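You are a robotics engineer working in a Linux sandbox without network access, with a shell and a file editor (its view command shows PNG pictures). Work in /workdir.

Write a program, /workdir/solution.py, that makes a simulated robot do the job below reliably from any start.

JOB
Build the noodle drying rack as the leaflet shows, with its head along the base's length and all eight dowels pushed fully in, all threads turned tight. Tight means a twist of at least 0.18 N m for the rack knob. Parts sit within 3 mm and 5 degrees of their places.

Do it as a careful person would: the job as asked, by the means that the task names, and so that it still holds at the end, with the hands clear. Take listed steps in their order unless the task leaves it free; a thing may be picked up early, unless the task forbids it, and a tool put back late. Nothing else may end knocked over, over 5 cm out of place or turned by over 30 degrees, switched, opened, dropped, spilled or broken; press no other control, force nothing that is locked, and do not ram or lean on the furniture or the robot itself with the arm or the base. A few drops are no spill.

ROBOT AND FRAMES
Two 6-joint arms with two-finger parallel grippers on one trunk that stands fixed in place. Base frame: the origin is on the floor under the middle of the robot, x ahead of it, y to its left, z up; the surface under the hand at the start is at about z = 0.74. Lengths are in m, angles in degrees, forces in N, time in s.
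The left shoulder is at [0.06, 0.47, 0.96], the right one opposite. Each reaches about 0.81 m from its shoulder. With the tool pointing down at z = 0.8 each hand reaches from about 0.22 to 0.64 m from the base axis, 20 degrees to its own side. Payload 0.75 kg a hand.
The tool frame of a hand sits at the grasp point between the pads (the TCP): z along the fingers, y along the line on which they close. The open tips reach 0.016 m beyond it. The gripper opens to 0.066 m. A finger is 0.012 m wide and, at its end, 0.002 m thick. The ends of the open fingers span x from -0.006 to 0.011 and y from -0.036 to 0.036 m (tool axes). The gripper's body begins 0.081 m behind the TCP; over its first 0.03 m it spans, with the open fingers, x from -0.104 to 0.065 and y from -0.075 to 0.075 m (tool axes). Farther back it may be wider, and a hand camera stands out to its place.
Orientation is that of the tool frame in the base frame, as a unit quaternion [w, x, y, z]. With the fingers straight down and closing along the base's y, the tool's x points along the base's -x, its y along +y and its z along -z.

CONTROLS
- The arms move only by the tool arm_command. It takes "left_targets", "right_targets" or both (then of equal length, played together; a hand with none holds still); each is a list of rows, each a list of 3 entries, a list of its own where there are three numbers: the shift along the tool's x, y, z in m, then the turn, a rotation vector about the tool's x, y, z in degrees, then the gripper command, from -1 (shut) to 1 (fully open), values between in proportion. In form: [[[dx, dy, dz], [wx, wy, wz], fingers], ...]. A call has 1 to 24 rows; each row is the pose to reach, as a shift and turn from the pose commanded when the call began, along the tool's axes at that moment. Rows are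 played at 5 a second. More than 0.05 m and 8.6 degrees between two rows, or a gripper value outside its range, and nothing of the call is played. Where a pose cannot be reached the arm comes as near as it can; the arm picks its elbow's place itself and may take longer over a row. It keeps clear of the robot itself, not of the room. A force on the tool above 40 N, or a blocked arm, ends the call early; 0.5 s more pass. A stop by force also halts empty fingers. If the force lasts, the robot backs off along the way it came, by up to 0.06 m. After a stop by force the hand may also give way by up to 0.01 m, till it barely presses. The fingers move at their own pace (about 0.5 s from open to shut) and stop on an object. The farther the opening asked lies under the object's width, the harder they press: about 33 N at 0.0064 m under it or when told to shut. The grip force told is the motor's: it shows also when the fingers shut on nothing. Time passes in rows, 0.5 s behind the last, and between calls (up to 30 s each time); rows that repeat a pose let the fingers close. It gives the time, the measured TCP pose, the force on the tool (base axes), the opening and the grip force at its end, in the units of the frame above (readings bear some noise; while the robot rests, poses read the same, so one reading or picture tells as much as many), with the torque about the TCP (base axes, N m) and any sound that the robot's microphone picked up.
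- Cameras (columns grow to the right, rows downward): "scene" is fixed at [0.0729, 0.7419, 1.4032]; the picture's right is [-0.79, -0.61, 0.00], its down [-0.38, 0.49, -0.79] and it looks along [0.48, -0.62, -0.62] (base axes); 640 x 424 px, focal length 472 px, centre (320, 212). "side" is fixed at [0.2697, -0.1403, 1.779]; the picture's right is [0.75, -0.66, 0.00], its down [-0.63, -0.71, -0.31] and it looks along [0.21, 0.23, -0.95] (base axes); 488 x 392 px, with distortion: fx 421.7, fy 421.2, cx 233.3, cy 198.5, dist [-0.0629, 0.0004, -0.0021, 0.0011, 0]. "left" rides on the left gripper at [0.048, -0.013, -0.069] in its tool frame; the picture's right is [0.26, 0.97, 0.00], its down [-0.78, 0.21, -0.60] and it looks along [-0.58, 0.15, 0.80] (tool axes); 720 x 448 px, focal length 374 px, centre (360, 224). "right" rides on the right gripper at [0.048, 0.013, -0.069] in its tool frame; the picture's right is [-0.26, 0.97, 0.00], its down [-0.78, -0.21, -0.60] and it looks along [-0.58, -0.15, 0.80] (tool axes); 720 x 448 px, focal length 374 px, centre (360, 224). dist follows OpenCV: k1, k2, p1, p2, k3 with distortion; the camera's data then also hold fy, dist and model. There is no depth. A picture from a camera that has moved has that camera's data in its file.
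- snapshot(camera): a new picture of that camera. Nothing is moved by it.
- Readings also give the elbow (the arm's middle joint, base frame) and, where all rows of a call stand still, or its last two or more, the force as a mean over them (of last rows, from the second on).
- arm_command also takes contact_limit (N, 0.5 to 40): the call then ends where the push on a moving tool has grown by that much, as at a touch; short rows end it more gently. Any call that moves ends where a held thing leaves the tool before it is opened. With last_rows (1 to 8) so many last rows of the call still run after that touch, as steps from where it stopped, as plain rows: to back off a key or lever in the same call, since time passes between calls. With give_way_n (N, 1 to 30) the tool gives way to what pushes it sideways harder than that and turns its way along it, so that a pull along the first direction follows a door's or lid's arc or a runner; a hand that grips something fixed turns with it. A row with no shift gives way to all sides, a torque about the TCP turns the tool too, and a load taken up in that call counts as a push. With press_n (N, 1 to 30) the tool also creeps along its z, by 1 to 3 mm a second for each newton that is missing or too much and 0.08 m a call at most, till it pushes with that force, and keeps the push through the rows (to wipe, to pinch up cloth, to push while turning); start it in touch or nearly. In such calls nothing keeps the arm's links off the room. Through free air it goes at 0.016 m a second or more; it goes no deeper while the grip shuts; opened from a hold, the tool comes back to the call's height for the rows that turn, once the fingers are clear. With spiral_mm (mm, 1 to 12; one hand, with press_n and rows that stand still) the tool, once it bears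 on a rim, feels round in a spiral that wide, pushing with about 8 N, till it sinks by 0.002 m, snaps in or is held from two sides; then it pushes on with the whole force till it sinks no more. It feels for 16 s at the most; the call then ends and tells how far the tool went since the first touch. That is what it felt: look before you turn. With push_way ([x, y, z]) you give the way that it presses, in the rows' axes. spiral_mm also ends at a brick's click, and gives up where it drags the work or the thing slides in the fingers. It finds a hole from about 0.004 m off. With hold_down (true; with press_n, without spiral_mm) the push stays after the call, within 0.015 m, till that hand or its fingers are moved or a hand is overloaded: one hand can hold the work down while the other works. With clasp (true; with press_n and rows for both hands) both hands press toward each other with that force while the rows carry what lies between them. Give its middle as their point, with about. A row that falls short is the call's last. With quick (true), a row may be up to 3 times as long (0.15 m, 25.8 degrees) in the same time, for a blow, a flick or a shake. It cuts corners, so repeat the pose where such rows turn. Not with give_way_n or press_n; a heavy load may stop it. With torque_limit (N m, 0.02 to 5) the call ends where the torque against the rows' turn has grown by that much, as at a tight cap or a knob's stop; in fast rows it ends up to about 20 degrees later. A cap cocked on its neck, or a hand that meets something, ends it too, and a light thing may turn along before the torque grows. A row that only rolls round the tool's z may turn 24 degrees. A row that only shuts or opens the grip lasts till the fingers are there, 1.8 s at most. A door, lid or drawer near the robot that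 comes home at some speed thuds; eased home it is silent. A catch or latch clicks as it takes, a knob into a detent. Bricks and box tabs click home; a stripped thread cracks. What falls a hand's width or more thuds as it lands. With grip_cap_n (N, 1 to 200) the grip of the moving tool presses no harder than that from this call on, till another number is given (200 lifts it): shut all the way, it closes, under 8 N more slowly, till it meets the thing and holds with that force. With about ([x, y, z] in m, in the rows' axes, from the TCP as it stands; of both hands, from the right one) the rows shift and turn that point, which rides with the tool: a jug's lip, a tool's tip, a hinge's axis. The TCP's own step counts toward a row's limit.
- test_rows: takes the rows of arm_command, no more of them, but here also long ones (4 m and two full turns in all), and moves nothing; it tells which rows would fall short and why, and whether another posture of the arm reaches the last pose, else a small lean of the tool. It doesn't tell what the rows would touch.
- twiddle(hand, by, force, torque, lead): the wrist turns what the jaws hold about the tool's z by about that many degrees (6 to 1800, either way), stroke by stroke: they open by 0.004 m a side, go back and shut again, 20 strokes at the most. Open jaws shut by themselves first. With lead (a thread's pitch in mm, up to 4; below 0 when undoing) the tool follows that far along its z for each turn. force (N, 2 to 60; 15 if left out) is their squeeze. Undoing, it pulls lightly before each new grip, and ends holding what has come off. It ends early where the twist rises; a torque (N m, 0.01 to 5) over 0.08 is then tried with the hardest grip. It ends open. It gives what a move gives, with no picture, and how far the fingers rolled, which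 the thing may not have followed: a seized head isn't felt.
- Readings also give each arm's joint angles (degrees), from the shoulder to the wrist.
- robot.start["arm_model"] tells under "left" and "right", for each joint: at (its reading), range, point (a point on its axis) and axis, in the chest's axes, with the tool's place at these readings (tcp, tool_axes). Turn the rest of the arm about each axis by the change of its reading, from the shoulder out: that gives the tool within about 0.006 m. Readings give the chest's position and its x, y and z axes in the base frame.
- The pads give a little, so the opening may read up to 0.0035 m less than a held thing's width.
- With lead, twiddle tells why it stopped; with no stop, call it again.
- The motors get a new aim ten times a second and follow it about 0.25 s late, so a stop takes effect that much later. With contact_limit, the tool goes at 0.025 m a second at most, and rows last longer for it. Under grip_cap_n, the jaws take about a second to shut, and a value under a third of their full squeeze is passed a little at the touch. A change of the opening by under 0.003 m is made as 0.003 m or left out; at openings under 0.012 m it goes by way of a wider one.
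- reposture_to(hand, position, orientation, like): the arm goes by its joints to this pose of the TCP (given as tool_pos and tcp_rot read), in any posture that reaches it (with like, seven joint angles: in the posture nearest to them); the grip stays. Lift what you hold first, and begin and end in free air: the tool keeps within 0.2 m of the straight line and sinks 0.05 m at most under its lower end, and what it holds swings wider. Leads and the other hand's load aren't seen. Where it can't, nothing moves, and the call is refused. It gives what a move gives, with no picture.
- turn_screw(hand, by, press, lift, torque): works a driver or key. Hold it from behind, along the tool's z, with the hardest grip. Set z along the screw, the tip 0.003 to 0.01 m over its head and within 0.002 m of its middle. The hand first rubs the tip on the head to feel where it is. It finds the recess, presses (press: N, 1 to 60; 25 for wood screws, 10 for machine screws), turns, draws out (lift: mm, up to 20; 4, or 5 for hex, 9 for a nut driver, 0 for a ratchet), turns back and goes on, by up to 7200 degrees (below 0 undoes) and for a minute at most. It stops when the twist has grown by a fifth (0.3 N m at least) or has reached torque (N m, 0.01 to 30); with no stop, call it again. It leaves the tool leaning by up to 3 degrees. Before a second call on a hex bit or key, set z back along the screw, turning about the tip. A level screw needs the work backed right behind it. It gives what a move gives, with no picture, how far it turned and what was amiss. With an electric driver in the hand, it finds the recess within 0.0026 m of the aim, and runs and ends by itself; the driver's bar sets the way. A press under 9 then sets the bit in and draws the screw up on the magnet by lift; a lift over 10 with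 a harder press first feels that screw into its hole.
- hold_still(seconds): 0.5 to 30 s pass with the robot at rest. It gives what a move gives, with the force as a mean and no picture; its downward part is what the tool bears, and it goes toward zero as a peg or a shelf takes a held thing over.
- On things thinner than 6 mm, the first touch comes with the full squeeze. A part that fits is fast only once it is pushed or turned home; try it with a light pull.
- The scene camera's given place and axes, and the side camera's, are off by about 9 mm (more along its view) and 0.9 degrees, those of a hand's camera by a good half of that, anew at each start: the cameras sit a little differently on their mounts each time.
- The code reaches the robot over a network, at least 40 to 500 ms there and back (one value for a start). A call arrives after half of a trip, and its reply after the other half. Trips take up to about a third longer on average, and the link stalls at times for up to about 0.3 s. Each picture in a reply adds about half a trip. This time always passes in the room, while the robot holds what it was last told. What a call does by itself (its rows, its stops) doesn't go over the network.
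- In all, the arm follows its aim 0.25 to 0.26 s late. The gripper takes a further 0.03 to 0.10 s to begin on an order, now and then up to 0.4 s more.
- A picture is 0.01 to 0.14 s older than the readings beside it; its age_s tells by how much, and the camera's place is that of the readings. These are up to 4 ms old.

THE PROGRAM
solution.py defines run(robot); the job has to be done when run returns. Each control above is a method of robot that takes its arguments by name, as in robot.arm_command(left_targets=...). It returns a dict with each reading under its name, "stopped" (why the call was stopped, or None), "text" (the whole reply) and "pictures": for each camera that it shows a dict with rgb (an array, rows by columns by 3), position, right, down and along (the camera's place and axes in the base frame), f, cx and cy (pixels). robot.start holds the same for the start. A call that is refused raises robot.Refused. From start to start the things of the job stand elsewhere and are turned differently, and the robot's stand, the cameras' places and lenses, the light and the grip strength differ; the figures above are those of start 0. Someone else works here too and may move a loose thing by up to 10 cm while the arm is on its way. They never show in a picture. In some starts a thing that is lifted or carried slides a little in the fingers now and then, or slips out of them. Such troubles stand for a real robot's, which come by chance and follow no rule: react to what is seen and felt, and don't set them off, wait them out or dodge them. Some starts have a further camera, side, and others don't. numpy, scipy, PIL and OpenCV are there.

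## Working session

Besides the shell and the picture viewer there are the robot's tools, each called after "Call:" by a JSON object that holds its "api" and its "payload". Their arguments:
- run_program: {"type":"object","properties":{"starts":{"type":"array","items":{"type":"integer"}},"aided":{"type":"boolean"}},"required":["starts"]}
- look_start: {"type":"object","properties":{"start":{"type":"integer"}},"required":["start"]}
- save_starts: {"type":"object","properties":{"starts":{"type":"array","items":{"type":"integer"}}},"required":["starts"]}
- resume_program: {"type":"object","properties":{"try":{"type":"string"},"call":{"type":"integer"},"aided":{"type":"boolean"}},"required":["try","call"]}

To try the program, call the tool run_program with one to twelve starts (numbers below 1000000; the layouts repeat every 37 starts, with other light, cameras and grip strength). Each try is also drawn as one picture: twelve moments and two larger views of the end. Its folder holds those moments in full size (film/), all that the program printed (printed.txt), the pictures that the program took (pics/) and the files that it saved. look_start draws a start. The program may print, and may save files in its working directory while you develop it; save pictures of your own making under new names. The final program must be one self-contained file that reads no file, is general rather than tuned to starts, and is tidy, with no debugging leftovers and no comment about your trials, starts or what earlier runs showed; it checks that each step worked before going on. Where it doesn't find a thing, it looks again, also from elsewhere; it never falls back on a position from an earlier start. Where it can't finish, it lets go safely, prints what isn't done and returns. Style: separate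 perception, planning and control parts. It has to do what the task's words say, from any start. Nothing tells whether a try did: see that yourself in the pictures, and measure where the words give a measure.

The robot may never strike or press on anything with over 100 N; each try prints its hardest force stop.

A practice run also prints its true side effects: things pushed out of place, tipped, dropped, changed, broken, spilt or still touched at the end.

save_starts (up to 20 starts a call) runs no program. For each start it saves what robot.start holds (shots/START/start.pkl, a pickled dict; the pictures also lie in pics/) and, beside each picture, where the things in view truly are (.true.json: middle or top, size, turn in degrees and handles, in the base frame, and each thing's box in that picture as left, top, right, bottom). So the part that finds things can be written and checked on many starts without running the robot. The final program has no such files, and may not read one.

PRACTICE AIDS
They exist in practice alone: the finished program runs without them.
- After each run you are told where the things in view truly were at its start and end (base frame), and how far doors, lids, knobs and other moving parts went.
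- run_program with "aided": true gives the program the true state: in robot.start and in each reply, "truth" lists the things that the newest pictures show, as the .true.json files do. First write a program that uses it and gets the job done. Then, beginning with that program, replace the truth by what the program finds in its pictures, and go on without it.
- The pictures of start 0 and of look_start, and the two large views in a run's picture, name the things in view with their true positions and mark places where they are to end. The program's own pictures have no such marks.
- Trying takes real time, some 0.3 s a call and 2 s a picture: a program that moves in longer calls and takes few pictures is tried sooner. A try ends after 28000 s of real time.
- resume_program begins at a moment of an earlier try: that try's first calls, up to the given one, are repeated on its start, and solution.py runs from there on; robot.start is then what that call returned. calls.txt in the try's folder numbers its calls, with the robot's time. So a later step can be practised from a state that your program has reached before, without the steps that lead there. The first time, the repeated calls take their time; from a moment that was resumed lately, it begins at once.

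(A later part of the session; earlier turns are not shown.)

```bash
cd /workdir/dev; cat src/e_planning.py
```

```text
# ================================================================================ planning

class Kinematics:
    """A six-joint arm with a spherical wrist, measured from the robot's arm model."""
    USED = [0, 1, 3, 4, 5, 6]
    STRAIGHTEST_ELBOW = 19.0

    def __init__(self, start, side):
        model = start['arm_model'][side]
        chest = np.array(start['chest position'])
        points = np.array(model['point'])[self.USED] + chest
        upper = points[2] - points[1]
        self.shoulder = points[1]
        self.sense = np.sign(model['axis'][0][2])
        self.upper, self.fore = norm(upper), norm(points[4] - points[2])
        self.hand = norm(np.array(model['tcp']) + chest - points[4])
        ahead = spin(2, self.sense * model['at'][0]) @ EX
        self.crank = np.degrees(np.arctan2(upper @ ahead, upper[2])) - model['at'][1]
        self.limits = np.array(model['range'], float)[self.USED]
        self.limits[2] = self.STRAIGHTEST_ELBOW, 150.0

    def chain(self, q):
        """The tool's pose, the elbow and the wrist."""
        q = np.moveaxis(np.asarray(q, float), -1, 0)
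        waist = spin(2, self.sense * q[0])
        elbow = self.shoulder + self.upper * (waist @ spin(1, q[1] + self.crank))[..., 2]
        R = waist @ spin(1, q[1] + q[2])
        wrist = elbow + self.fore * R[..., 2]
        R = R @ spin(2, self.sense * q[3]) @ spin(1, q[4]) @ spin(2, self.sense * q[5])
        return pose(R, wrist + self.hand * R[..., 2]), elbow, wrist

    def forward(self, q):
        return self.chain(q)[0]

    def inverse(self, T, near=np.zeros(6)):
        """Joint angles for tool poses, with the wrist turned as `near` has it. For a pose that
        is too far the arm is stretched straight, which lies outside the limits."""
        w = T[..., :3, 3] - self.hand * T[..., :3, 2] - self.shoulder
        cosine = np.clip((dot(w, w) - self.upper ** 2 - self.fore ** 2) / (2 * self.upper * self.fore), -1, 1)
        bend = np.arccos(cosine)
        lift = np.arctan2(norm(w[..., :2]), w[..., 2]) - np.arctan2(
            self.fore * np.sin(bend), self.upper + self.fore * cosine)
        M = np.swapaxes(spin(2, bearing(w)) @ spin(1, np.degrees(lift + bend)), -1, -2) @ T[..., :3, :3]
        twist = wrap(self.sense * bearing(M[..., :2, 2]) - near[3])
        flip = np.abs(twist) > 90
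        roll = self.sense * bearing(M[..., 2, :2] * [-1, 1]) + 180 * flip
        return np.stack([self.sense * bearing(w), np.degrees(lift) - self.crank, np.degrees(bend) + self.crank,
                         near[3] + wrap(twist, 180), angle_between(M[..., 2], EZ) * np.where(flip, -1, 1),
                         near[5] + wrap(roll - near[5])], -1)

    def room(self, q):
        """Degrees left to the nearest joint limit."""
        return np.minimum(q - self.limits[:, 0], self.limits[:, 1] - q).min(-1)

    def strain(self, q):
        """A cost that grows toward a stretched elbow, a straight wrist and the joint limits."""
        room = self.room(q)
        short = [(50 - q[..., 2]) / 15, (22 - np.abs(q[..., 4])) / 10, (15 - room) / 10,
                 (np.abs(q[..., 3]) - 60) / 20, (np.abs(q[..., 5]) - 110) / 50]
        return np.where(room > 2, (np.maximum(short, 0) ** 2).sum(0), np.inf)

    def jacobian(self, q):
        """The TCP's shift and turn (six columns) for a degree of each joint (six rows)."""
        return difference(self.forward(q + 0.01 * np.eye(6)), self.forward(q)) / 0.01

    def overhang(self, q):
        """A measure of the weight that the shoulder bears."""
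        T, elbow, wrist = self.chain(q)
        out = spin(2, self.sense * q[0]) @ EX
        return (0.85 * elbow + 0.95 * wrist + 0.45 * T[:3, 3] - 2.25 * self.shoulder) @ out

    def balls(self, q, carried):
        """The centres and radii of spheres that cover the arm and the spheres that its tool carries."""
        T, elbow, wrist = self.chain(q)
        links = [self.shoulder + (elbow - self.shoulder) * s for s in (0.6, 0.8, 1)]
        links += [elbow + (wrist - elbow) * s for s in (0.17, 0.34, 0.51, 0.68, 0.85)]
        radii = np.r_[[0.065] * 3, [0.045] * 5, carried[:, 3]]
        return np.concatenate([np.stack(links, -2), apply(T, carried[:, :3])], -2), radii


DECK = ((-0.5, -0.7, 0.0), (0.19, 0.7, 0.85))
PILLAR = ((-0.5, -0.2, 0.0), (0.0, 0.2, 2.0))
SIDE_BOUNDS = [((-1, 0.73, 0), (2, 2, 2)), ((-1, -2, 0), (2, -0.73, 2))]


class Clearance:
    """Tells for joint angles how far an arm, with its load, stays from everything else."""
    FAR = 0.045

    def __init__(self, arm, world, gap=None, loaded=True, alone=False):
        self.kin = arm.kin
        self.carried = self.cover(arm, world, gap, loaded)
        boxes = [(np.eye(4), box) for box in (DECK, PILLAR, *SIDE_BOUNDS, *world.keep_out())]
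        boxes += [(inv(thing.T), box) for thing in world.things if thing.holder is None for box in thing.shape.boxes]
        self.frames = np.array([frame for frame, _ in boxes])
        corners = np.array([box for _, box in boxes], float)
        self.centres, self.halves = corners.mean(1), (corners[:, 1] - corners[:, 0]) / 2
        outlines = apply(inv(self.frames), self.centres[:, None] + SIGNS * self.halves[:, None])
        self.lows, self.highs = outlines.min(1), outlines.max(1)
        other = world.other(arm)
        self.other = None if alone else other.kin.balls(other.joints(), self.cover(other, world, None, True))

    @staticmethod
    def cover(arm, world, gap, loaded):
        balls = [hand_balls(arm.gap() if gap is None else gap, arm.side)]
        for thing in world.things:
            if loaded and thing.holder is arm:
                load = thing.shape.balls()
                balls.append(np.c_[apply(thing.local, load[:, :3]), load[:, 3]])
        return np.vstack(balls)

    def lowest(self, q):
        centres, radii = self.kin.balls(np.array(q), self.carried)
        return (centres[..., 2] - radii).min()

    def __call__(self, q, floor=TABLE_Z):
        centres, radii = self.kin.balls(np.atleast_2d(q), self.carried)
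        free = np.minimum(centres[..., 2] - floor - radii, self.FAR)
        reach = radii[:, None] + self.FAR
        near = ((centres.min(0) - reach < self.highs[:, None]) & (centres.max(0) + reach > self.lows[:, None])).all(-1)
        for k in np.flatnonzero(near.any(1)):
            beyond = np.abs(apply(self.frames[k], centres[:, near[k]]) - self.centres[k]) - self.halves[k]
            apart = norm(np.maximum(beyond, 0)) + np.minimum(beyond.max(-1), 0)
            free[:, near[k]] = np.minimum(free[:, near[k]], apart - radii[near[k]])
        if self.other is not None:
            points, (others, sizes) = centres.reshape(-1, 3), self.other
            squared = dot(points, points)[:, None] - 2 * points @ others.T + dot(others, others)
            apart = (np.sqrt(np.maximum(squared, 0)) - sizes).min(1) - 0.012
            free = np.minimum(free, apart.reshape(free.shape) - radii)
        return free.min(-1)


def rate(arm, poses, clearance=None, least=0.002, wanted=0.01):
    """A cost for each tool pose; infinite where the arm cannot take it or would touch something."""
    q = arm.kin.inverse(poses.reshape(-1, 4, 4))
    cost = arm.kin.strain(q - arm.offsets)
    usable = np.flatnonzero(np.isfinite(cost)) if clearance else []
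    for i in range(0, len(usable), 200):
        k = usable[i:i + 200]
        free = clearance(q[k])
        cost[k] += np.where(free < least, np.inf, 2 * np.maximum(wanted - free, 0) / (wanted - least))
    return cost.reshape(poses.shape[:-2])


SWEEP_PER_DEGREE = np.radians([0.75, 0.75, 0.5, 0.22, 0.28, 0.13])


def ways_out(arm, q):
    """Postures in which the tool has been drawn back, raised, or both."""
    tool = arm.kin.forward(q)
    behind = unit(tool[:3, 2] * (1, 1, 0) - tool[:3, 0] * (1, 1, 0))
    back, up = grid((0, 0.05, 0.11), (0, 0.05, 0.11, 0.2))
    return arm.kin.inverse(shifted(tool, np.outer(up, EZ) - np.outer(back, behind))[1:], q)


def plan_route(arm, clearance, goal):
    """Corner postures of a free way to the goal, found in a lazily checked road map. It stays
    above the height of loose things, since they may have been moved."""
    start, wanted = arm.joints(), 0.025
    floor = np.clip(clearance.lowest([start, goal]) - 0.012, TABLE_Z, TABLE_Z + 0.03)
    ends = clearance([start, goal], floor) - 0.003

    def free(q):
        near_ends = [end + 0.08 * norm((q - at) * SWEEP_PER_DEGREE) for end, at in zip(ends, (start, goal))]
        return clearance(q, floor) > np.minimum(np.minimum(*near_ends), wanted)

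    def passable(a, b):
        return free(np.linspace(a, b, int(norm((b - a) * SWEEP_PER_DEGREE) / 0.012) + 2)).all()

    if passable(start, goal):
        return [goal]
    random = np.random.default_rng(0)
    exits = np.vstack([ways_out(arm, start), ways_out(arm, goal), park_posture(arm)])
    for count, wanted in ((30, wanted), (200, wanted), (300, wanted / 2)):
        between = start + (goal - start) * np.clip(random.uniform(-0.3, 1.3, (count, 1)), 0, 1)
        nodes = np.vstack([exits, between + random.uniform(0.1, 1.2, (count, 1)) * random.normal(
            (0, -12, 0, 0, 0, 0), (18, 15, 20, 15, 20, 15), (count, 6))])
        nodes = np.vstack([start, goal, nodes[(arm.kin.room(nodes - arm.offsets) > 3) & free(nodes)]])
        lengths = norm((nodes[:, None] - nodes) * SWEEP_PER_DEGREE) + 0.05
        checked = set()
        for _ in range(100 + count):
            before = dijkstra(lengths, indices=1, return_predecessors=True)[1]
            if before[0] < 0:
                break
            way = [0]
            while way[-1] != 1:
                way.append(before[way[-1]])
            for a, b in zip(way, way[1:]):
                if (a, b) not in checked and not passable(nodes[a], nodes[b]):
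                    lengths[[node for node in (a, b) if node > 1]] += 0.03
                    lengths[a, b] = lengths[b, a] = np.inf
                    break
                checked.add((a, b))
            else:
                return list(nodes[way[1:]])
    raise NoPlan(f'the {arm.side} arm finds no free way')


def park_posture(arm):
    return np.array([arm.kin.sense * np.sign(arm.kin.shoulder[1]) * 8, -25, 105, 0, 85, 0])


def view_poses(arm, centre, heading, dip, distance, angle, lean):
    """Tool poses from which the hand's camera sees a point, `angle` off the fingers' direction."""
    R = hand_axes(heading, 90 - dip - angle, lean)
    sight = unit(spin(1, -angle) @ EZ - 8 * arm.mount[1, 3] * EY)
    offset = sight * np.asarray(distance)[..., None] + arm.mount[:3, 3]
    return pose(R, centre - (R @ offset[..., None])[..., 0])


def plan_overviews(arm, world, centre, count, taken=()):
    """Postures that look at a point of the table and differ, as much as they can, from one
    another and from those already taken."""
    poses = view_poses(arm, centre, *grid(np.arange(-100, 101, 20), (40, 55, 70, 85), (0.3, 0.35, 0.4),
                                          (24, 30), (-25, 0, 25)))
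    q = arm.kin.inverse(poses[rate(arm, poses, Clearance(arm, world, FULL_GAP), 0.03, 0.04) < 1.5])
    if not len(q):
        return []

    def apart(others):
        return norm((q - np.array(others)[:, None]) / (0.5, 0.7, 1, 1, 1, 2))

    chosen = [] if len(taken) else [q[apart(q).mean(0).argmin()]]
    while len(chosen) < count:
        chosen.append(q[apart([*taken, *chosen]).min(0).argmax()])
    order = [arm.joints()]
    while chosen:
        order.append(chosen.pop(norm((np.array(chosen) - order[-1]) * SWEEP_PER_DEGREE).argmin()))
    return order[1:]


def plan_close_view(arm, world, centre, subjects, across, distance=0.18):
    """A posture from which the hand's camera sees much of the subjects around a point, looking as
    squarely as it can across the given directions. Also gives its line of sight."""
    poses = view_poses(arm, centre, *grid(np.arange(-135, 136, 15), (15, 25, 35, 50, 65, 80),
                                          distance * np.array([1, 1.25, 1.6]), (22,), (-20, 0, 20)))
    cameras, q = poses @ arm.mount, arm.kin.inverse(poses)
    sights = centre - cameras[:, :3, 3]
    cost = (rate(arm, poses) + 3 * ((unit(sights) @ np.transpose(across)) ** 2).sum(1) + 2 * norm(sights) / distance
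            + 1.5 * norm((q - arm.joints()) * SWEEP_PER_DEGREE))
    order = np.argsort(cost)[:np.isfinite(cost).sum()]
    clearance, fingers, marks = Clearance(arm, world, FULL_GAP), hand_shape(FULL_GAP), []
    for subject in subjects:
        points = apply(subject.T, subject.shape.edges[:, :3])
        points = points[norm(points - centre) < 0.1]
        near = [thing for thing in world.things if norm(thing.T[:3, 3] - centre) < 0.25 and thing is not subject]
        marks.append((points[::1 + len(points) // 30], [(t.shape, t.T) for t in near] + world.other(arm).hand()))
    rated = [(np.inf, 0)]
    for i in order:
        if cost[i] > min(rated)[0] - 1 and len(rated) > 5:
            break
        free, eye = clearance(q[i])[0], cameras[i, :3, 3]
        if free > 0.015:
            total = cost[i] + max(0.04 - free, 0) / 0.025
            for points, scene in marks:
                local = apply(inv(cameras[i]), points)
                reached = cast(scene + [(fingers, poses[i])], eye, unit(points - eye))[0]
                shown = (np.abs(local[:, :2]) < local[:, 2:] * (0.9, 0.56)).all(1) & (reached > norm(points - eye))
                total += 7 * (1 - shown.mean()) ** 2
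            rated.append((total, i))
    for _, i in sorted(rated[1:])[:5]:
        with suppress(NoPlan):
            plan_route(arm, clearance, q[i])
            return q[i], unit(sights[i])
    raise NoPlan(f'the {arm.side} hand finds no place to look from')


STAND_OFF, LIFT = 0.08, 0.06 * EZ
Grasp = namedtuple('Grasp', 'cost arm thing turn hold')


def hold_costs(arm, grip, poses, away, world=None):
    """The cost of each hold (last axis) on a part at each of the poses: for coming with open
    fingers, for holding it there and for taking it `away`. Without a world, only reach counts."""
    tools = poses[..., None, :, :] @ grip.holds
    near, far = world and Clearance(arm, world, grip.opening, False, True), world and Clearance(
        arm, world, FULL_GAP, False, True)
    return (rate(arm, tools, near, 0.001, 0.006) + 0.3 * rate(arm, backed(tools, STAND_OFF), far, 0.008, 0.02)
            + 0.5 * rate(arm, shifted(tools, away)))


def pick_costs(arm, thing, world):
    """The cost of each of a thing's turns (rows) with each hold (columns)."""
    grip = GRIPS[thing.shape]
    rolled = angle_between(grip.alike[:, :3, 2], EZ) / 40 if thing.shape is DOWEL else np.zeros(len(grip.alike))
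    return hold_costs(arm, grip, thing.T @ grip.alike, LIFT, world) + grip.costs + rolled[:, None] ** 2


def seating_costs(arm, seat, world=None):
    """The cost of each hold for bringing a part into a seat."""
    costs = hold_costs(arm, GRIPS[seat.shape], seat.place() @ seat.alike, -seat.hover * seat.way, world).min(0)
    return costs + (0 if arm.side in seat.sides else np.inf)


def plan_grasp(world, thing, seat):
    """The best arm and hold for bringing a thing to a seat."""
    grasps, grip = [], GRIPS[thing.shape]
    for arm in world.arms:
        cost = pick_costs(arm, thing, world) + seating_costs(arm, seat, world)
        i, j = np.unravel_index(cost.argmin(), cost.shape)
        grasps.append(Grasp(cost[i, j], arm, thing, grip.alike[i], grip.holds[j]))
    best = min(grasps, key=lambda grasp: grasp.cost)
    if best.cost == np.inf:
        raise NoPlan(f'no arm can both take the {thing.name} and fit it')
    return best


def plan_dowels(world, seats):
    """Shares out the loose dowels among seats that are filled in this order: each fitted dowel
    stands in the way of later picks. Gives the whole cost and the dowel for the first seat."""
    dowels, costs = world.loose(DOWEL), []
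    for i, seat in enumerate(seats):
        then = world.imagined(extra=[Thing(DOWEL, earlier.place()) for earlier in seats[:i]])
        own, other = sorted(world.arms, key=lambda arm: arm.side not in seat.sides)
        direct = [pick_costs(own, dowel, then).min() for dowel in dowels]
        costs.append([cost if cost < 15 else min(15 + pick_costs(other, dowel, then).min(), 100)
                      for cost, dowel in zip(direct, dowels)])
    rows, columns = linear_sum_assignment(costs)
    return np.array(costs)[rows, columns].sum(), dowels[columns[0]]


def plan_turn(world, thing, seat):
    """The turn in its seat that suits the arm best for a thing as it is held."""
    arm, tools = thing.holder, seat.place() @ seat.alike @ inv(thing.local)
    clearance = Clearance(arm, world, GRIPS[thing.shape].opening, False, True)
    cost = rate(arm, np.array([tools, backed(tools, 0.05), shifted(tools, -seat.hover * seat.way)]),
                clearance, 0.0, 0.006).sum(0)
    if thing.shape is DOWEL:
        cost += (np.abs(tools[:, 2, 1]) / 0.3) ** 2
    if cost.min() == np.inf or arm.side not in seat.sides:
        raise NoPlan(f'the {thing.name} cannot be fitted as it is held')
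    return seat.alike[cost.argmin()]


def gaps(shape, poses, things):
    """How far a shape at each pose (rows) stays from each thing (columns)."""
    low, high = np.min(shape.boxes, (0, 1)), np.max(shape.boxes, (0, 1))
    out = np.full((len(poses), len(things)), np.inf)
    for j, thing in enumerate(things):
        balls = thing.shape.balls()
        centres = apply(thing.T, balls[:, :3])
        low_lying = centres[:, 2] < TABLE_Z + 0.06
        if low_lying.any():
            local = apply(inv(poses), centres[low_lying])[..., :2]
            beyond = np.maximum(np.maximum(low[:2] - local, local - high[:2]), 0)
            out[:, j] = (norm(beyond) - balls[low_lying, 3]).min(1)
    return out


TABLE_FRONT = 0.265


def overhangs(shape, poses, by=0.0):
    return apply(poses, shape.corners())[..., 0].min(-1) < TABLE_FRONT - by


def plan_spot(world, thing, seat, reserved=()):
    """A grasp on a thing and a free spot for it on the table, from which it can be taken to its
    seat. `reserved` are things that stand for space to be kept free. A thing that is held
    keeps its hold."""
    shape, grip = thing.shape, GRIPS[thing.shape]
    x, y, yaw = grid(np.arange(0.3, 0.62, 0.025), np.arange(-0.48, 0.49, 0.03),
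                     {KNOB: [0], POST: np.arange(0, 360, 30)}.get(shape, np.arange(0, 180, 30)))
    spots = level(x, y, TABLE_Z + MIDDLE_HEIGHT[shape], yaw)
    around = world.imagined([thing])
    room = gaps(shape, spots, around.things + list(reserved)).min(1)
    usable = (room > 0.02) & ~overhangs(shape, spots)
    spots, room = spots[usable], room[usable]
    upright = grip.alike[grip.alike[:, 2, 2] > 0.999]
    reach = {arm: hold_costs(arm, grip, spots[:, None] @ upright, LIFT) for arm in world.arms}
    onward = np.min([(reach[arm].min(1) + grip.costs + seating_costs(arm, seat)).min(1) for arm in world.arms], 0)
    onward += np.maximum(0.06 - room, 0) / 0.02 + norm(spots[:, :2, 3] - thing.T[:2, 3])
    options = []
    for arm in [thing.holder] if thing.holder else world.arms:
        if thing.holder:
            picking, choices = np.zeros((1, 1)), inv(thing.local)[None]
            placing = rate(arm, spots[:, None, None] @ upright[:, None] @ choices)
        else:
            picking, choices, placing = pick_costs(arm, thing, world), grip.holds, reach[arm]
        cost = onward[:, None, None] + placing + picking.min(0)
        for i, k, j in zip(*np.unravel_index(np.argsort(cost, None)[:200], cost.shape)):
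            options.append((Grasp(cost[i, k, j], arm, thing, grip.alike[picking[:, j].argmin()], choices[j]),
                            spots[i] @ upright[k]))
    clearances = {arm: Clearance(arm, around, grip.opening, False, True) for arm in world.arms}
    for grasp, spot in sorted(options, key=lambda option: option[0].cost):
        tool = spot @ grasp.hold
        if np.isfinite(grasp.cost + rate(grasp.arm, np.array([tool, backed(tool, STAND_OFF)]),
                                         clearances[grasp.arm], 0.001).sum()):
            return grasp, spot
    raise NoPlan(f'there is no free spot for the {thing.name}')


def over_knob(arm, head):
    """The tool straight down round the knob, its tips just clear of the head, its roll at zero."""
    tips = apply(head, 0.021 * EZ)
    return pose(hand_axes(bearing(tips - arm.kin.shoulder), 0.0), tips + 0.016 * EZ)


def twisting_cost(arm, head):
    tool = over_knob(arm, head)
    return rate(arm, tool) + 0.3 * rate(arm, backed(tool, 0.045))


BACKING_OPENING = 0.026
BACKING_TILTS, BACKING_LEANS = grid((38, 31), (0, -10, 10))


def backing_poses(seat):
    """Tool poses that set the fingertips on the head on either side of the hole opposite a seat."""
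    R = hand_axes(0, BACKING_TILTS, BACKING_LEANS)
    opposite = seat.place() @ pose(spin(2, 180), (DOWEL_HALF - HOLE_DEPTH + 2 * HEAD_HALF_WIDTH, 0, 0))
    return opposite[..., None, :, :] @ pose(R, -R @ (-0.004, 0, 0.016))


def plan_backing(world, arm, seat):
    """Which of the backing poses suits the arm best."""
    poses = shifted(backing_poses(seat), 0.004 * seat.way)
    clearance = Clearance(arm, world, BACKING_OPENING)
    cost = rate(arm, np.array([poses, backed(poses, 0.04)]), clearance, -0.002, 0.003).sum(0)
    cost += np.abs(BACKING_LEANS) / 30 + (38 - BACKING_TILTS) / 20
    if cost.min() == np.inf:
        raise NoPlan(f'the {arm.side} hand cannot hold the head against the push')
    return cost.argmin()


def station_costs(world, stations):
    """How hard it is for the arms to build the rest of the rack with the base at each pose."""
    head = Thing(HEAD, stations @ POST_ON_BASE @ HEAD_ON_POST)
    cost = 1.5 * np.min([twisting_cost(arm, head.T) for arm in world.arms], 0)
    for part in world.loose(HEAD):
        cost += np.min([(hold_costs(arm, GRIPS[HEAD], head.T[:, None] @ HALF_TURNS, 0.06 * EZ).min(1)
                         + np.minimum(pick_costs(arm, part, world).min(0), 3)).min(1) for arm in world.arms], 0)
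    for (face, arm), along in product(zip((1, -1), world.arms), HOLES_ALONG_HEAD[::3]):
        seat = dowel_seat(head, face, along)
        tools = np.array([seat.place(), seat.place(seat.hover + 0.03)]) @ GRIPS[DOWEL].holds[0]
        cost += 0.3 * rate(arm, tools).sum(0) + 0.5 * rate(world.other(arm), backing_poses(seat)).min(1)
    return np.where(overhangs(BASE, stations, 0.025), np.inf, cost)


def finished_rack(base):
    head = Thing(HEAD, base @ POST_ON_BASE @ HEAD_ON_POST)
    return [Thing(BASE, base), Thing(POST, base @ POST_ON_BASE), head] + [
        Thing(DOWEL, dowel_seat(head, face, along).place()) for face, along in product((1, -1), HOLES_ALONG_HEAD)]


def slides(start, goal):
    """Ways for the base over the table: it turns all along, late or early."""
    s = np.linspace(0, 1, 17)
    shift, turn = goal[:3, 3] - start[:3, 3], wrap(yaw_of(goal) - yaw_of(start), 180)
    for whole in [turn] + [turn - 180 * np.sign(turn)] * bool(abs(turn) > 60):
        for moved, turned in ((s, s), (1 - (1 - s) ** 2, s ** 2), (1 - (1 - s) ** 4, s ** 4), (s ** 2, 1 - (1 - s) ** 2)):
            yield level(*(start[:3, 3] + np.outer(moved, shift)).T, yaw_of(start) + whole * turned)


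def plan_slide(world, way):
    """The grasp on the standing post that takes the base farthest along a way, and that part of it."""
    grip, post = POST_AS_HANDLE, world.one(POST)
    posts, best = way @ POST_ON_BASE, (np.inf, None, 0)
    for arm in world.arms:
        tools = posts[:, None, None] @ grip.alike[:, None] @ grip.holds
        around = Clearance(arm, world.imagined(world.fitted), grip.opening, False, True)
        along = rate(arm, tools, around, 0.008, 0.02)
        bends = arm.kin.inverse(tools)
        along[1:][np.abs(np.diff(bends, axis=0)).max(-1) > 40] = np.inf
        cost = (hold_costs(arm, grip, post.T @ grip.alike, 0 * EZ, world) + grip.costs + np.maximum.accumulate(along)
                + 0.3 * rate(arm, backed(tools, 0.06)) + 12 * np.linspace(1, 0, len(way))[:, None, None])
        cost[:-1] += 1
        k, i, j = np.unravel_index(cost.argmin(), cost.shape)
        if cost[k, i, j] < best[0] and k > 0:
            best = cost[k, i, j], Grasp(cost[k, i, j], arm, post, grip.alike[i], grip.holds[j]), k
    return best[1], way[:best[2] + 1]


def plan_station(world, reluctance):
    """A way for the base to a pose where the arms can finish the rack, and the parts that lie in
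    that way. The way is None if a move would not gain more than the reluctance."""
    base = world.one(BASE)
    x, y, yaw = grid(np.arange(0.35, 0.47, 0.01), np.arange(-0.14, 0.141, 0.014), np.arange(-45, 46, 9))
    here = level(*base.T[:3, 3], yaw_of(base.T))
    stations = np.concatenate([here[None], level(x, y, here[2, 3], yaw)])
    movable, fixed = world.loose(HEAD, KNOB), world.loose(DOWEL, REST, LEAFLET)
    allowed = np.minimum(gaps(BASE, here[None], fixed)[0] - 0.004, 0.012)

    def crowding(poses):
        room = gaps(BASE, poses, fixed)
        return np.where((room < allowed).any(1), np.inf, np.maximum(0.03 - room.min(1), 0) / 0.02)

    def hindering(poses):
        return gaps(BASE, poses, movable) < 0.022

    costs = station_costs(world, stations) + crowding(stations)
    costs[1:] += np.where(overhangs(BASE, stations[1:]), np.inf, reluctance + np.abs(wrap(yaw - yaw_of(here), 180)) / 90)
    bound = costs + np.r_[0, 0.6 * hindering(stations[1:]).sum(1)]
    best = np.inf, None, []
    for i in np.argsort(bound)[:40]:
        if bound[i] >= best[0] - 0.2:
            break
        built = world.imagined(world.fitted + movable, finished_rack(stations[i]))
        cost = costs[i] + sum(0.3 * min(15, *(pick_costs(arm, dowel, built).min() for arm in world.arms))
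                              for dowel in sorted(world.loose(DOWEL), key=lambda d: norm(d.T[:3, 3] - stations[i, :3, 3]))[:2])
        if i == 0:
            best = min(best, (cost, None, []), key=lambda option: option[0])
            continue
        for way in sorted(slides(here, stations[i]), key=lambda way: crowding(way).max())[:2]:
            in_the_way = [part for part, hit in zip(movable, hindering(way).any(0)) if hit]
            total = cost + 0.5 * crowding(way).max() + 0.6 * len(in_the_way)
            grasp = total < best[0] and plan_slide(world.imagined(in_the_way), way)[0]
            if grasp and total + 0.2 * grasp.cost < best[0]:
                best = total + 0.2 * grasp.cost, way, in_the_way
    if best[0] == np.inf:
        raise NoPlan('there is no place for the base where the arms can finish the rack')
    return best[1:]
```

```bash
cd /workdir/dev; cat src/f_control.py; cat e3.py devhead.py b.sh
```

```text
# ================================================================================ control

class Stopped(Trouble):
    """The robot ended a move early."""


class Link:
    """Passes calls to the robot and keeps its latest readings."""

    def __init__(self, robot):
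        self.robot, self.readings = robot, robot.start

    def call(self, name, **arguments):
        try:
            reply = getattr(self.robot, name)(**arguments)
        except self.robot.Refused as refusal:
            raise Trouble(f'the robot refused {name}: {refusal}') from refusal
        if 'left_tool_pos' in reply:
            self.readings = reply
        return reply


class Arm:
    """One arm. Joint angles and poses are the calibrated ones, unless they are called motor
    angles or aims."""
    STIFFNESS = np.array([2.55, 4.0, 5.5, 1.45, 2.7, 0.165])

    def __init__(self, link, side):
        self.link, self.side = link, side
        self.kin = Kinematics(link.robot.start, side)
        self.offsets, self.mount = np.zeros(6), CAMERA_MOUNT[side]
        self.opening, self.aim, self.trim = FULL_GAP, None, np.zeros(6)

    def reading(self, name):
        return self.link.readings[f'{self.side}_{name}']

    def motors(self):
        told = np.array(self.reading('joint angles'))[Kinematics.USED]
        w, x, y, z = self.reading('tcp_rot')
        fine = self.kin.inverse(pose(Rotation.from_quat([x, y, z, w]).as_matrix(), self.reading('tool_pos')), told)
        return fine if np.abs(fine - told).max() < 1 else told

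    def joints(self):
        return self.motors() + self.offsets

    def tool(self):
        return self.kin.forward(self.joints())

    def gap(self):
        return self.reading('finger_gap')

    def hand(self):
        return [(hand_shape(self.gap()), self.tool())]

    def grips(self, width):
        return width - 0.0065 < self.gap() < width + 0.003

    def picture(self):
        return self.link.call('snapshot', camera=self.side)['pictures'][self.side]

    def solve(self, T, near=None):
        q = self.kin.inverse(T, self.joints() if near is None else near)
        if self.kin.room(q - self.offsets) < -2:
            raise NoPlan(f'the {self.side} arm cannot reach a pose that it needs')
        return q

    def aim_for(self, q, way=0, force=np.zeros(3)):
        """The aim that brings the soft joints to q against sag and friction, moving each the
        given way (-1 to 1), with the TCP exerting a force."""
        overhang = self.kin.overhang(q)
        sag = np.array([0, -0.13 - 1.52 * overhang, -0.34, 0, 0, 0]) + self.trim
        friction = np.array([0.155, 0.48 + 0.76 * overhang, 0.38, 0.18, 0.17, 0.14])
        torques = np.degrees(self.kin.jacobian(q)[:, :3] @ force)
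        return q - self.offsets + sag + way * friction + torques / self.STIFFNESS

    def anchor(self):
        """Rows count from the commanded pose, which no reading tells: this sets it."""
        aim = self.aim_for(self.joints())
        T = self.kin.forward(aim)
        x, y, z, w = Rotation.from_matrix(T[:3, :3]).as_quat().tolist()
        self.link.call('reposture_to', hand=self.side, position=T[:3, 3].tolist(), orientation=[w, x, y, z],
                       like=np.insert(aim, 2, 0).tolist())
        self.aim = aim

    def spaced(self, aims):
        """The aims, with more between them where a row would be too long."""
        out, last = [], self.aim
        for aim in aims:
            for count in range(1, 200):
                steps = np.linspace(last, aim, count + 1)
                d = difference(self.kin.forward(steps[1:]), self.kin.forward(steps[:-1]))
                only_roll = np.abs(aim - last)[:5].max() < 1e-6
                turn = np.abs(aim - last).max() / count / 22 if only_roll else max(
                    norm(d[:, 3:]).max() / 8, np.abs(aim - last).max() / count / 12)
                if norm(d[:, :3]).max() < 0.042 and turn < 1:
                    break
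            out += list(steps[1:])
            last = aim
        return out

    def rows(self, aims):
        steps = inv(self.kin.forward(self.aim)) @ self.kin.forward(aims)
        fingers = float(np.clip(2 * self.opening / FULL_GAP - 1, -1, 1))
        return [[D[:3, 3].tolist(), rotvec(D[:3, :3]).tolist(), fingers] for D in steps]

    def send(self, aims, **options):
        aims = self.spaced(aims)
        for i in range(0, len(aims), 24):
            command({self: aims[i:i + 24]}, **options)

    def follow(self, path, in_touch=False, pause=0, force=np.zeros(3)):
        """Moves through joint angles, then eases the aim so that the joints rest at the last.
        In free air, what the joints fall short trims later aims."""
        before = last = self.joints()
        way, aims = np.zeros(6), []
        for q in path:
            moved = np.abs(q - last) > 0.03
            way, last = np.where(moved, np.sign(q - last), way), np.where(moved, q, last)
            aims += [self.aim_for(q, way, force)] * (1 + pause)
        self.send(aims + [aims[-1]] * (3 - pause) + [self.aim_for(path[-1], 0.3 * way, force)])
        short = path[-1] - self.joints()
        if not in_touch and np.abs(short).max() < 2.5:
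            gain = 0.4 + 0.03 * min(np.abs(path[-1] - before).max(), 10)
            self.trim = np.clip(self.trim + gain * np.clip(short, -0.8, 0.8) * np.abs(way), -1.5, 1.5)

    def straight(self, T, step=0.02):
        """Joint angles along the straight way to a pose."""
        q, here = self.joints(), self.tool()
        d = difference(T, here)
        count = int(max(norm(d[:3]) / step, norm(d[3:]) / min(6, 300 * step))) + 1
        path = []
        for i in range(count):
            q = self.solve(nudged(here, d * (i + 1) / count), q)
            path.append(q)
        return path

    def glide(self, T, step=0.02, in_touch=False):
        self.follow(self.straight(T, step), in_touch)

    def short_of(self, T):
        return T[:3, 3] - self.tool()[:3, 3]

    def settle(self, T, tolerance=0.0006, step=0.01, loose=np.zeros(3)):
        """Goes to a pose and corrects till it is there; along `loose` it may be further off."""
        for attempt in range(9):
            d = difference(T, self.tool())
            miss = d[:3] - 0.7 * (d[:3] @ loose) * loose
            if max(norm(miss), norm(d[3:]) / 1000) < tolerance * (1 + 0.08 * attempt):
                return
            self.glide(T, step)
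        if norm(self.short_of(T)) > 0.003 + tolerance:
            raise Trouble(f'the {self.side} hand does not get to its place')

    def relax(self):
        """Stops pressing on whatever the hand touches."""
        aim = self.aim_for(self.joints())
        self.send([(self.aim + aim) / 2, aim, aim])

    def set_opening(self, opening):
        self.opening = opening
        self.send([self.aim] * 3)

    def roll(self, angle, **options):
        """Turns the last joint alone."""
        self.send([np.r_[self.aim[:5], angle]] * 3, **options)


def command(aims, **options):
    """Plays lists of aims, one for each arm given."""
    link = next(iter(aims)).link
    reply = link.call('arm_command', **{f'{arm.side}_targets': arm.rows(aims[arm]) for arm in aims}, **options)
    for arm in aims:
        arm.aim = aims[arm][-1]
    if reply['stopped']:
        for arm in aims:
            arm.anchor()
        raise Stopped(f"a move was stopped: {reply['stopped']}")


def drag(arm, tools):
    """Takes something that rubs on the table through tool poses. The hand presses it down a
    little and makes up for the lag as it goes."""
    path, lag = [arm.joints()], np.zeros(6)
    for tool in tools[1:]:
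        path.append(arm.solve(tool, path[-1]))
    for stretch in np.array_split(path[1:], len(path) // 5 + 1) + [np.array(path[-1:])]:
        arm.follow(stretch + lag, in_touch=True, pause=1, force=-3 * EZ)
        lag = np.clip(lag + 0.7 * (stretch[-1] - arm.joints()), -2.5, 2.5)


def press_between(pusher, backer, way, travel, entry):
    """One hand pushes along `way` by about `travel`, till it meets a firm stop, while the other
    holds against it. The force rises in small steps, equal on both sides, and each hand is steered
    to stay on its line. Unless a moderate force gains the `entry` part of the travel, the hands
    give up."""
    arms, signs = (pusher, backer), (1, -1)
    starts = [arm.tool() for arm in arms]
    steering, force, balance, closed, stalls = np.zeros((2, 6)), 0.0, 0.0, 0.0, 0

    def aims(share):
        goals = [arm.solve(T) for arm, T in zip(arms, (shifted(starts[0], closed * way), starts[1]))]
        ahead = np.clip(20 * (pusher.solve(shifted(pusher.tool(), 0.002 * way)) - pusher.joints()), -1, 1)
        return [arm.aim_for(q, share * ahead * (sign > 0), share * (sign * force - balance) * way) + share * steer
                for arm, q, sign, steer in zip(arms, goals, signs, steering)]

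    for _ in range(40):
        shorts = np.array([difference(start, arm.tool()) for arm, start in zip(arms, starts)])
        along = shorts[:, :3] @ way
        gained, closed = along[1] - along[0] - closed, along[1] - along[0]
        stalls = stalls + 1 if gained < 0.0005 else 0
        at_stop = stalls >= 2 and force >= (15 if closed > travel - 0.003 else 24)
        if at_stop or closed > travel + 0.008 or stalls and force >= 12 and closed < entry:
            break
        if gained < 0.0015:
            force = min(force + 3, 24)
        balance -= 200 * (along[1] + gained / 2)
        shorts[:, :3] -= np.outer(along, way)
        steering += [0.5 * np.linalg.lstsq(arm.kin.jacobian(arm.joints()).T, short, 1e-6)[0]
                     for arm, short in zip(arms, shorts)]
        steering = np.clip(steering, -1.5, 1.5)
        command({arm: [(arm.aim + aim) / 2, aim, aim] for arm, aim in zip(arms, aims(1))})
    command(dict(zip(arms, zip(*[aims(share) for share in (0.8, 0.6, 0.4, 0.2, 0, 0)]))))


def twist_tight(arm, opening):
    """Turns what lies between the fingers clockwise, stroke by stroke, till it resists a twist of
    about 0.3 N m. The wrist's lag behind its aim tells the twist."""
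    lag = 0.33 / Arm.STIFFNESS[5]
    for _ in range(20):
        arm.set_opening(opening)
        arm.roll(-150)
        arm.set_opening(0)
        try:
            arm.roll(140, torque_limit=0.2)
        except Stopped:
            while arm.motors()[5] < 160:
                before = arm.motors()[5]
                arm.roll(before + 1.3 * lag)
                if arm.aim[5] - arm.motors()[5] > lag:
                    arm.roll(arm.motors()[5])
                    return
    raise Trouble('the knob does not get tight')

import os,sys,time,traceback
CFG=eval(open('/workdir/dev/cfg.txt').read())
SH={x.name:x for x in World.COUNTS}; TN={'base':'rack base','post':'rack post','head':'rack head','knob':'rack knob'}
CALL0=[0]; MEAS=[]
def n(): return CALL0[0]+len(LOG)
def wstate(W): return [(t.name,t.T,t.local,t.holder and t.holder.side,t in W.fitted and 1+W.fitted.index(t),t in W.lost) for t in W.things]
def tr(thing):
    r=LOG[-1][2].get('truth',[]) if LOG else []
    for _,_,r in LOG[::-1][:6]:
        c=[x for x in r.get('truth',[]) if x['name']==TN.get(thing.name,thing.name)]
        if c:
            x=min(c,key=lambda x:norm(np.array(x['centre'])-thing.T[:3,3]))
            if norm(np.array(x['centre'])-thing.T[:3,3])<.025: return np.array(x['centre'])
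_view=Camera.view
def view(self):
    v=_view(self); v.n=n(); v.tag=f'{n():04d}_{self.arm.side}'
    pickle.dump((cv2.imencode('.png',np.clip(v.rgb,0,255).astype(np.uint8))[1],v.f,v.centre,v.motors,self.arm.gap(),self.arm.side),open(f'view_{v.n}.pkl','wb')); return v
Camera.view=view
_measure=measure
def measure(world,views,things,hands=()):
    B=_measure(world,views,things,hands)
    pickle.dump((wstate(world),[(v.n,v.T) for v in views],[world.things.index(t) for t in things],[T for _,T in hands],{a.side:(a.offsets,a.mount,a.gap(),a.tool()) for a in world.arms}),open(f'meas_{n()}.pkl','wb'))
    out=[]
    for t,b in list(zip(things,B))[:2]:
        d=difference(b.T,t.T); out.append(f'{t.name} {b.matched}/{b.shown} d={(d[:3]*1000).round(1)} {norm(d[3:]):.1f}deg')
    if len(things)==2 and tr(things[0]) is not None and tr(things[1]) is not None: out.append(f'relerr {(1000*(B[1].T[:3,3]-B[0].T[:3,3]-tr(things[1])+tr(things[0]))).round(1)}')
    print(f'   [{n()}] measure',*out); return B
_command=command
def command(aims,**o):
    try: _command(aims,**o)
    except Stopped as e: print(f'   [{n()}] STOP',e); raise
def wrapm(cls,name,fmt):
    f=getattr(cls,name)
    def g(*a,**k):
        n0=n(); r=f(*a,**k); print(f'   [{n0}-{n()}] {name}',fmt(r,*a)); return r
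    setattr(cls,name,g)
wrapm(Job,'take',lambda r,j,g:f'{g.thing.name} {g.arm.side} cost {g.cost:.1f} gap {g.arm.gap()}')
wrapm(Job,'advance',lambda r,j,p,s,short:f'{r} want {short*1000:.0f} got {np.array(s.offset(p.T))*1000}')
wrapm(Job,'inspect',lambda r,*a:r and np.array(r)*1000)
wrapm(Job,'set_aside',lambda r,j,t,*a:f'{t.name} {t.T[:3,3]}')
wrapm(Job,'slide',lambda r,j,g,w:f'{g.arm.side} {w[-1,:2,3]} {yaw_of(w[-1]):.0f} -> {j.world.one(BASE).T[:2,3]} {yaw_of(j.world.one(BASE).T):.0f}')
wrapm(Job,'present',lambda r,j,p,s,l:np.array(s.offset(p.T))*1000)
wrapm(Job,'check_dowel',lambda r,j,a,s:f'{r} {s.offset(s.part.T)[0]*1000:.1f}')
_fm=find_missing
def find_missing(world,views):
    _fm(world,views); print(f'   [{n()}] find_missing: still',{s.name:world.missing(s) for s in world.COUNTS if world.missing(s)})
    pickle.dump((wstate(world),[(v.n,v.T) for v in views],[],[],{a.side:(a.offsets,a.mount,a.gap(),a.tool()) for a in world.arms}),open(f'find_{n()}.pkl','wb'))
_drag=drag
def drag(arm,tools):
    _drag(arm,tools); r=arm.link.call('snapshot',camera='scene'); print('   drag end',arm.short_of(tools[-1])*1000,[(x['name'],x['centre'],x['yaw'],x['tilt']) for x in r.get('truth',[]) if x['name'] in('rack base','rack post')])
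_press=press_between
def press_between(a,b,way,*k):
    global command
    seq=[]; worst=np.zeros(3); c=command; T=[a.tool(),b.tool()]; R=np.array([way,np.cross(EZ,way),EZ])
    def cc(aims,**o):
        c(aims,**o)
        D=[R@difference(x.tool(),t)[:3]*1000 for x,t in zip((a,b),T)]; L=sys._getframe(1).f_locals; seq.append(f"{L['force']:.0f}:{D[0][0]-D[1][0]:.1f}"); worst[:]=np.maximum(worst,[norm(D[0][1:]),norm(D[1][1:]),abs(D[1][0])])
    command=cc
    try: _press(a,b,way,*k)
    finally: command=c
    print(f'   [{n()}] press {k[0]*1000:.1f} |',*seq,'| drift',worst.round(1))
_roll=Arm.roll
def roll(self,angle,**o):
    try: _roll(self,angle,**o)
    finally:
        if angle!=-150 and abs(self.motors()[5]-140)>1: print(f'      roll {angle:.1f} at {self.motors()[5]:.1f} gap {self.gap()}',LOG[-1][2].get(self.side+'_ft_torque'))
Arm.roll=roll
_cal=calibrate
def calibrate(arms,S):
    r=_cal(arms,S); print('   calibrate',len(S),np.percentile(r,[50,90,100])); return r
def run(robot):
    first=0
    if CFG.get('resume') and robot.start['t']>0:
        st0,first,CALL0[0],arms,ws=pickle.load(open(CFG['resume'],'rb')); now=robot.start; robot.start={**now,**st0}
    else: st0={k:robot.start[k] for k in('arm_model','chest position')}
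    J=Job(robot); W=J.world; A={a.side:a for a in J.arms}
    if first:
        for a,x in zip(J.arms,arms): a.offsets,a.mount,a.aim,a.trim,a.opening,J.cameras[a].casts,J.overviews[a]=x
        for name,T,local,h,fitted,lost in ws:
            t=Thing(SH[name],local); t.holder=A.get(h); W.things.append(t); W.fitted+=[t]*(fitted>0); t.k=fitted; W.lost+=[t]*lost
        W.fitted.sort(key=lambda t:t.k)
    if first>7:
        global plan_dowels
        _pd=plan_dowels; h=W.one(HEAD); side='left' if (inv(h.T)@[t for t in W.fitted if t.shape is DOWEL][0].T)[1,3]>0 else 'right'
        plan_dowels=lambda w,seats:(side not in seats[0].sides,None) if len(seats)==8 else _pd(w,seats)
    steps=J.steps; t0=time.time()
    def logged():
        for i,(name,step) in enumerate(steps()):
            if i<first: continue
            pickle.dump((st0,i,n(),[(a.offsets,a.mount,a.aim,a.trim,a.opening,J.cameras[a].casts,J.overviews[a]) for a in J.arms],wstate(W)),open(f'state_{i}.pkl','wb'))
            if i>CFG.get('last',99): return
            print(f'== {i} {name} call {n()} t={J.arms[0].link.readings["t"]} real {time.time()-t0:.0f}')
            yield name,step
    J.steps=logged
    try: J.run()
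    except Exception: print(traceback.format_exc()); say('CRASH')
    pickle.dump((st0,LOG),open('log.pkl','wb'))
    say(f'calls {n()} real {time.time()-t0:.0f}',*[l.strip()[:90]+' |' for l in open('out.txt') if l[0] not in ' ='][-8:])
# ---- development only
import pickle
np.set_printoptions(precision=2,suppress=True,linewidth=200)
LOG=[]
_call=Link.call
def _logged(self,name,**a):
    r=_call(self,name,**a)
    LOG.append((name,a,{k:v for k,v in r.items() if k!='pictures'}))
    odd=[l for l in r.get('text','').split('\n') if any(w in l.lower() for w in('sound','thud','crack','click','heard','slid','left the'))]
    if odd: print('   TEXT',len(LOG),odd)
    return r
Link.call=_logged
def truth(link,name):
    for _,_,r in LOG[::-1]+[(0,0,link.robot.start)]:
        if 'truth' in r:
            t=[x for x in r['truth'] if x['name']==name]
            if t: return t
def brief(r):
    keep=[l for l in r['text'].split('\n') if not any(l.startswith(k) for k in('t:','left_','right_','chest','left joints','right joints','truth'))]
    return f"t={r.get('t')} stopped={r['stopped']} "+' | '.join(keep)[:400]
import builtins
_out=open('out.txt','w')
def say(*a): builtins.print(*a)
def print(*a,**k): builtins.print(*a,file=_out,flush=True)
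cd /workdir/dev; cat src/*.py devhead.py $1 > ../solution.py
```

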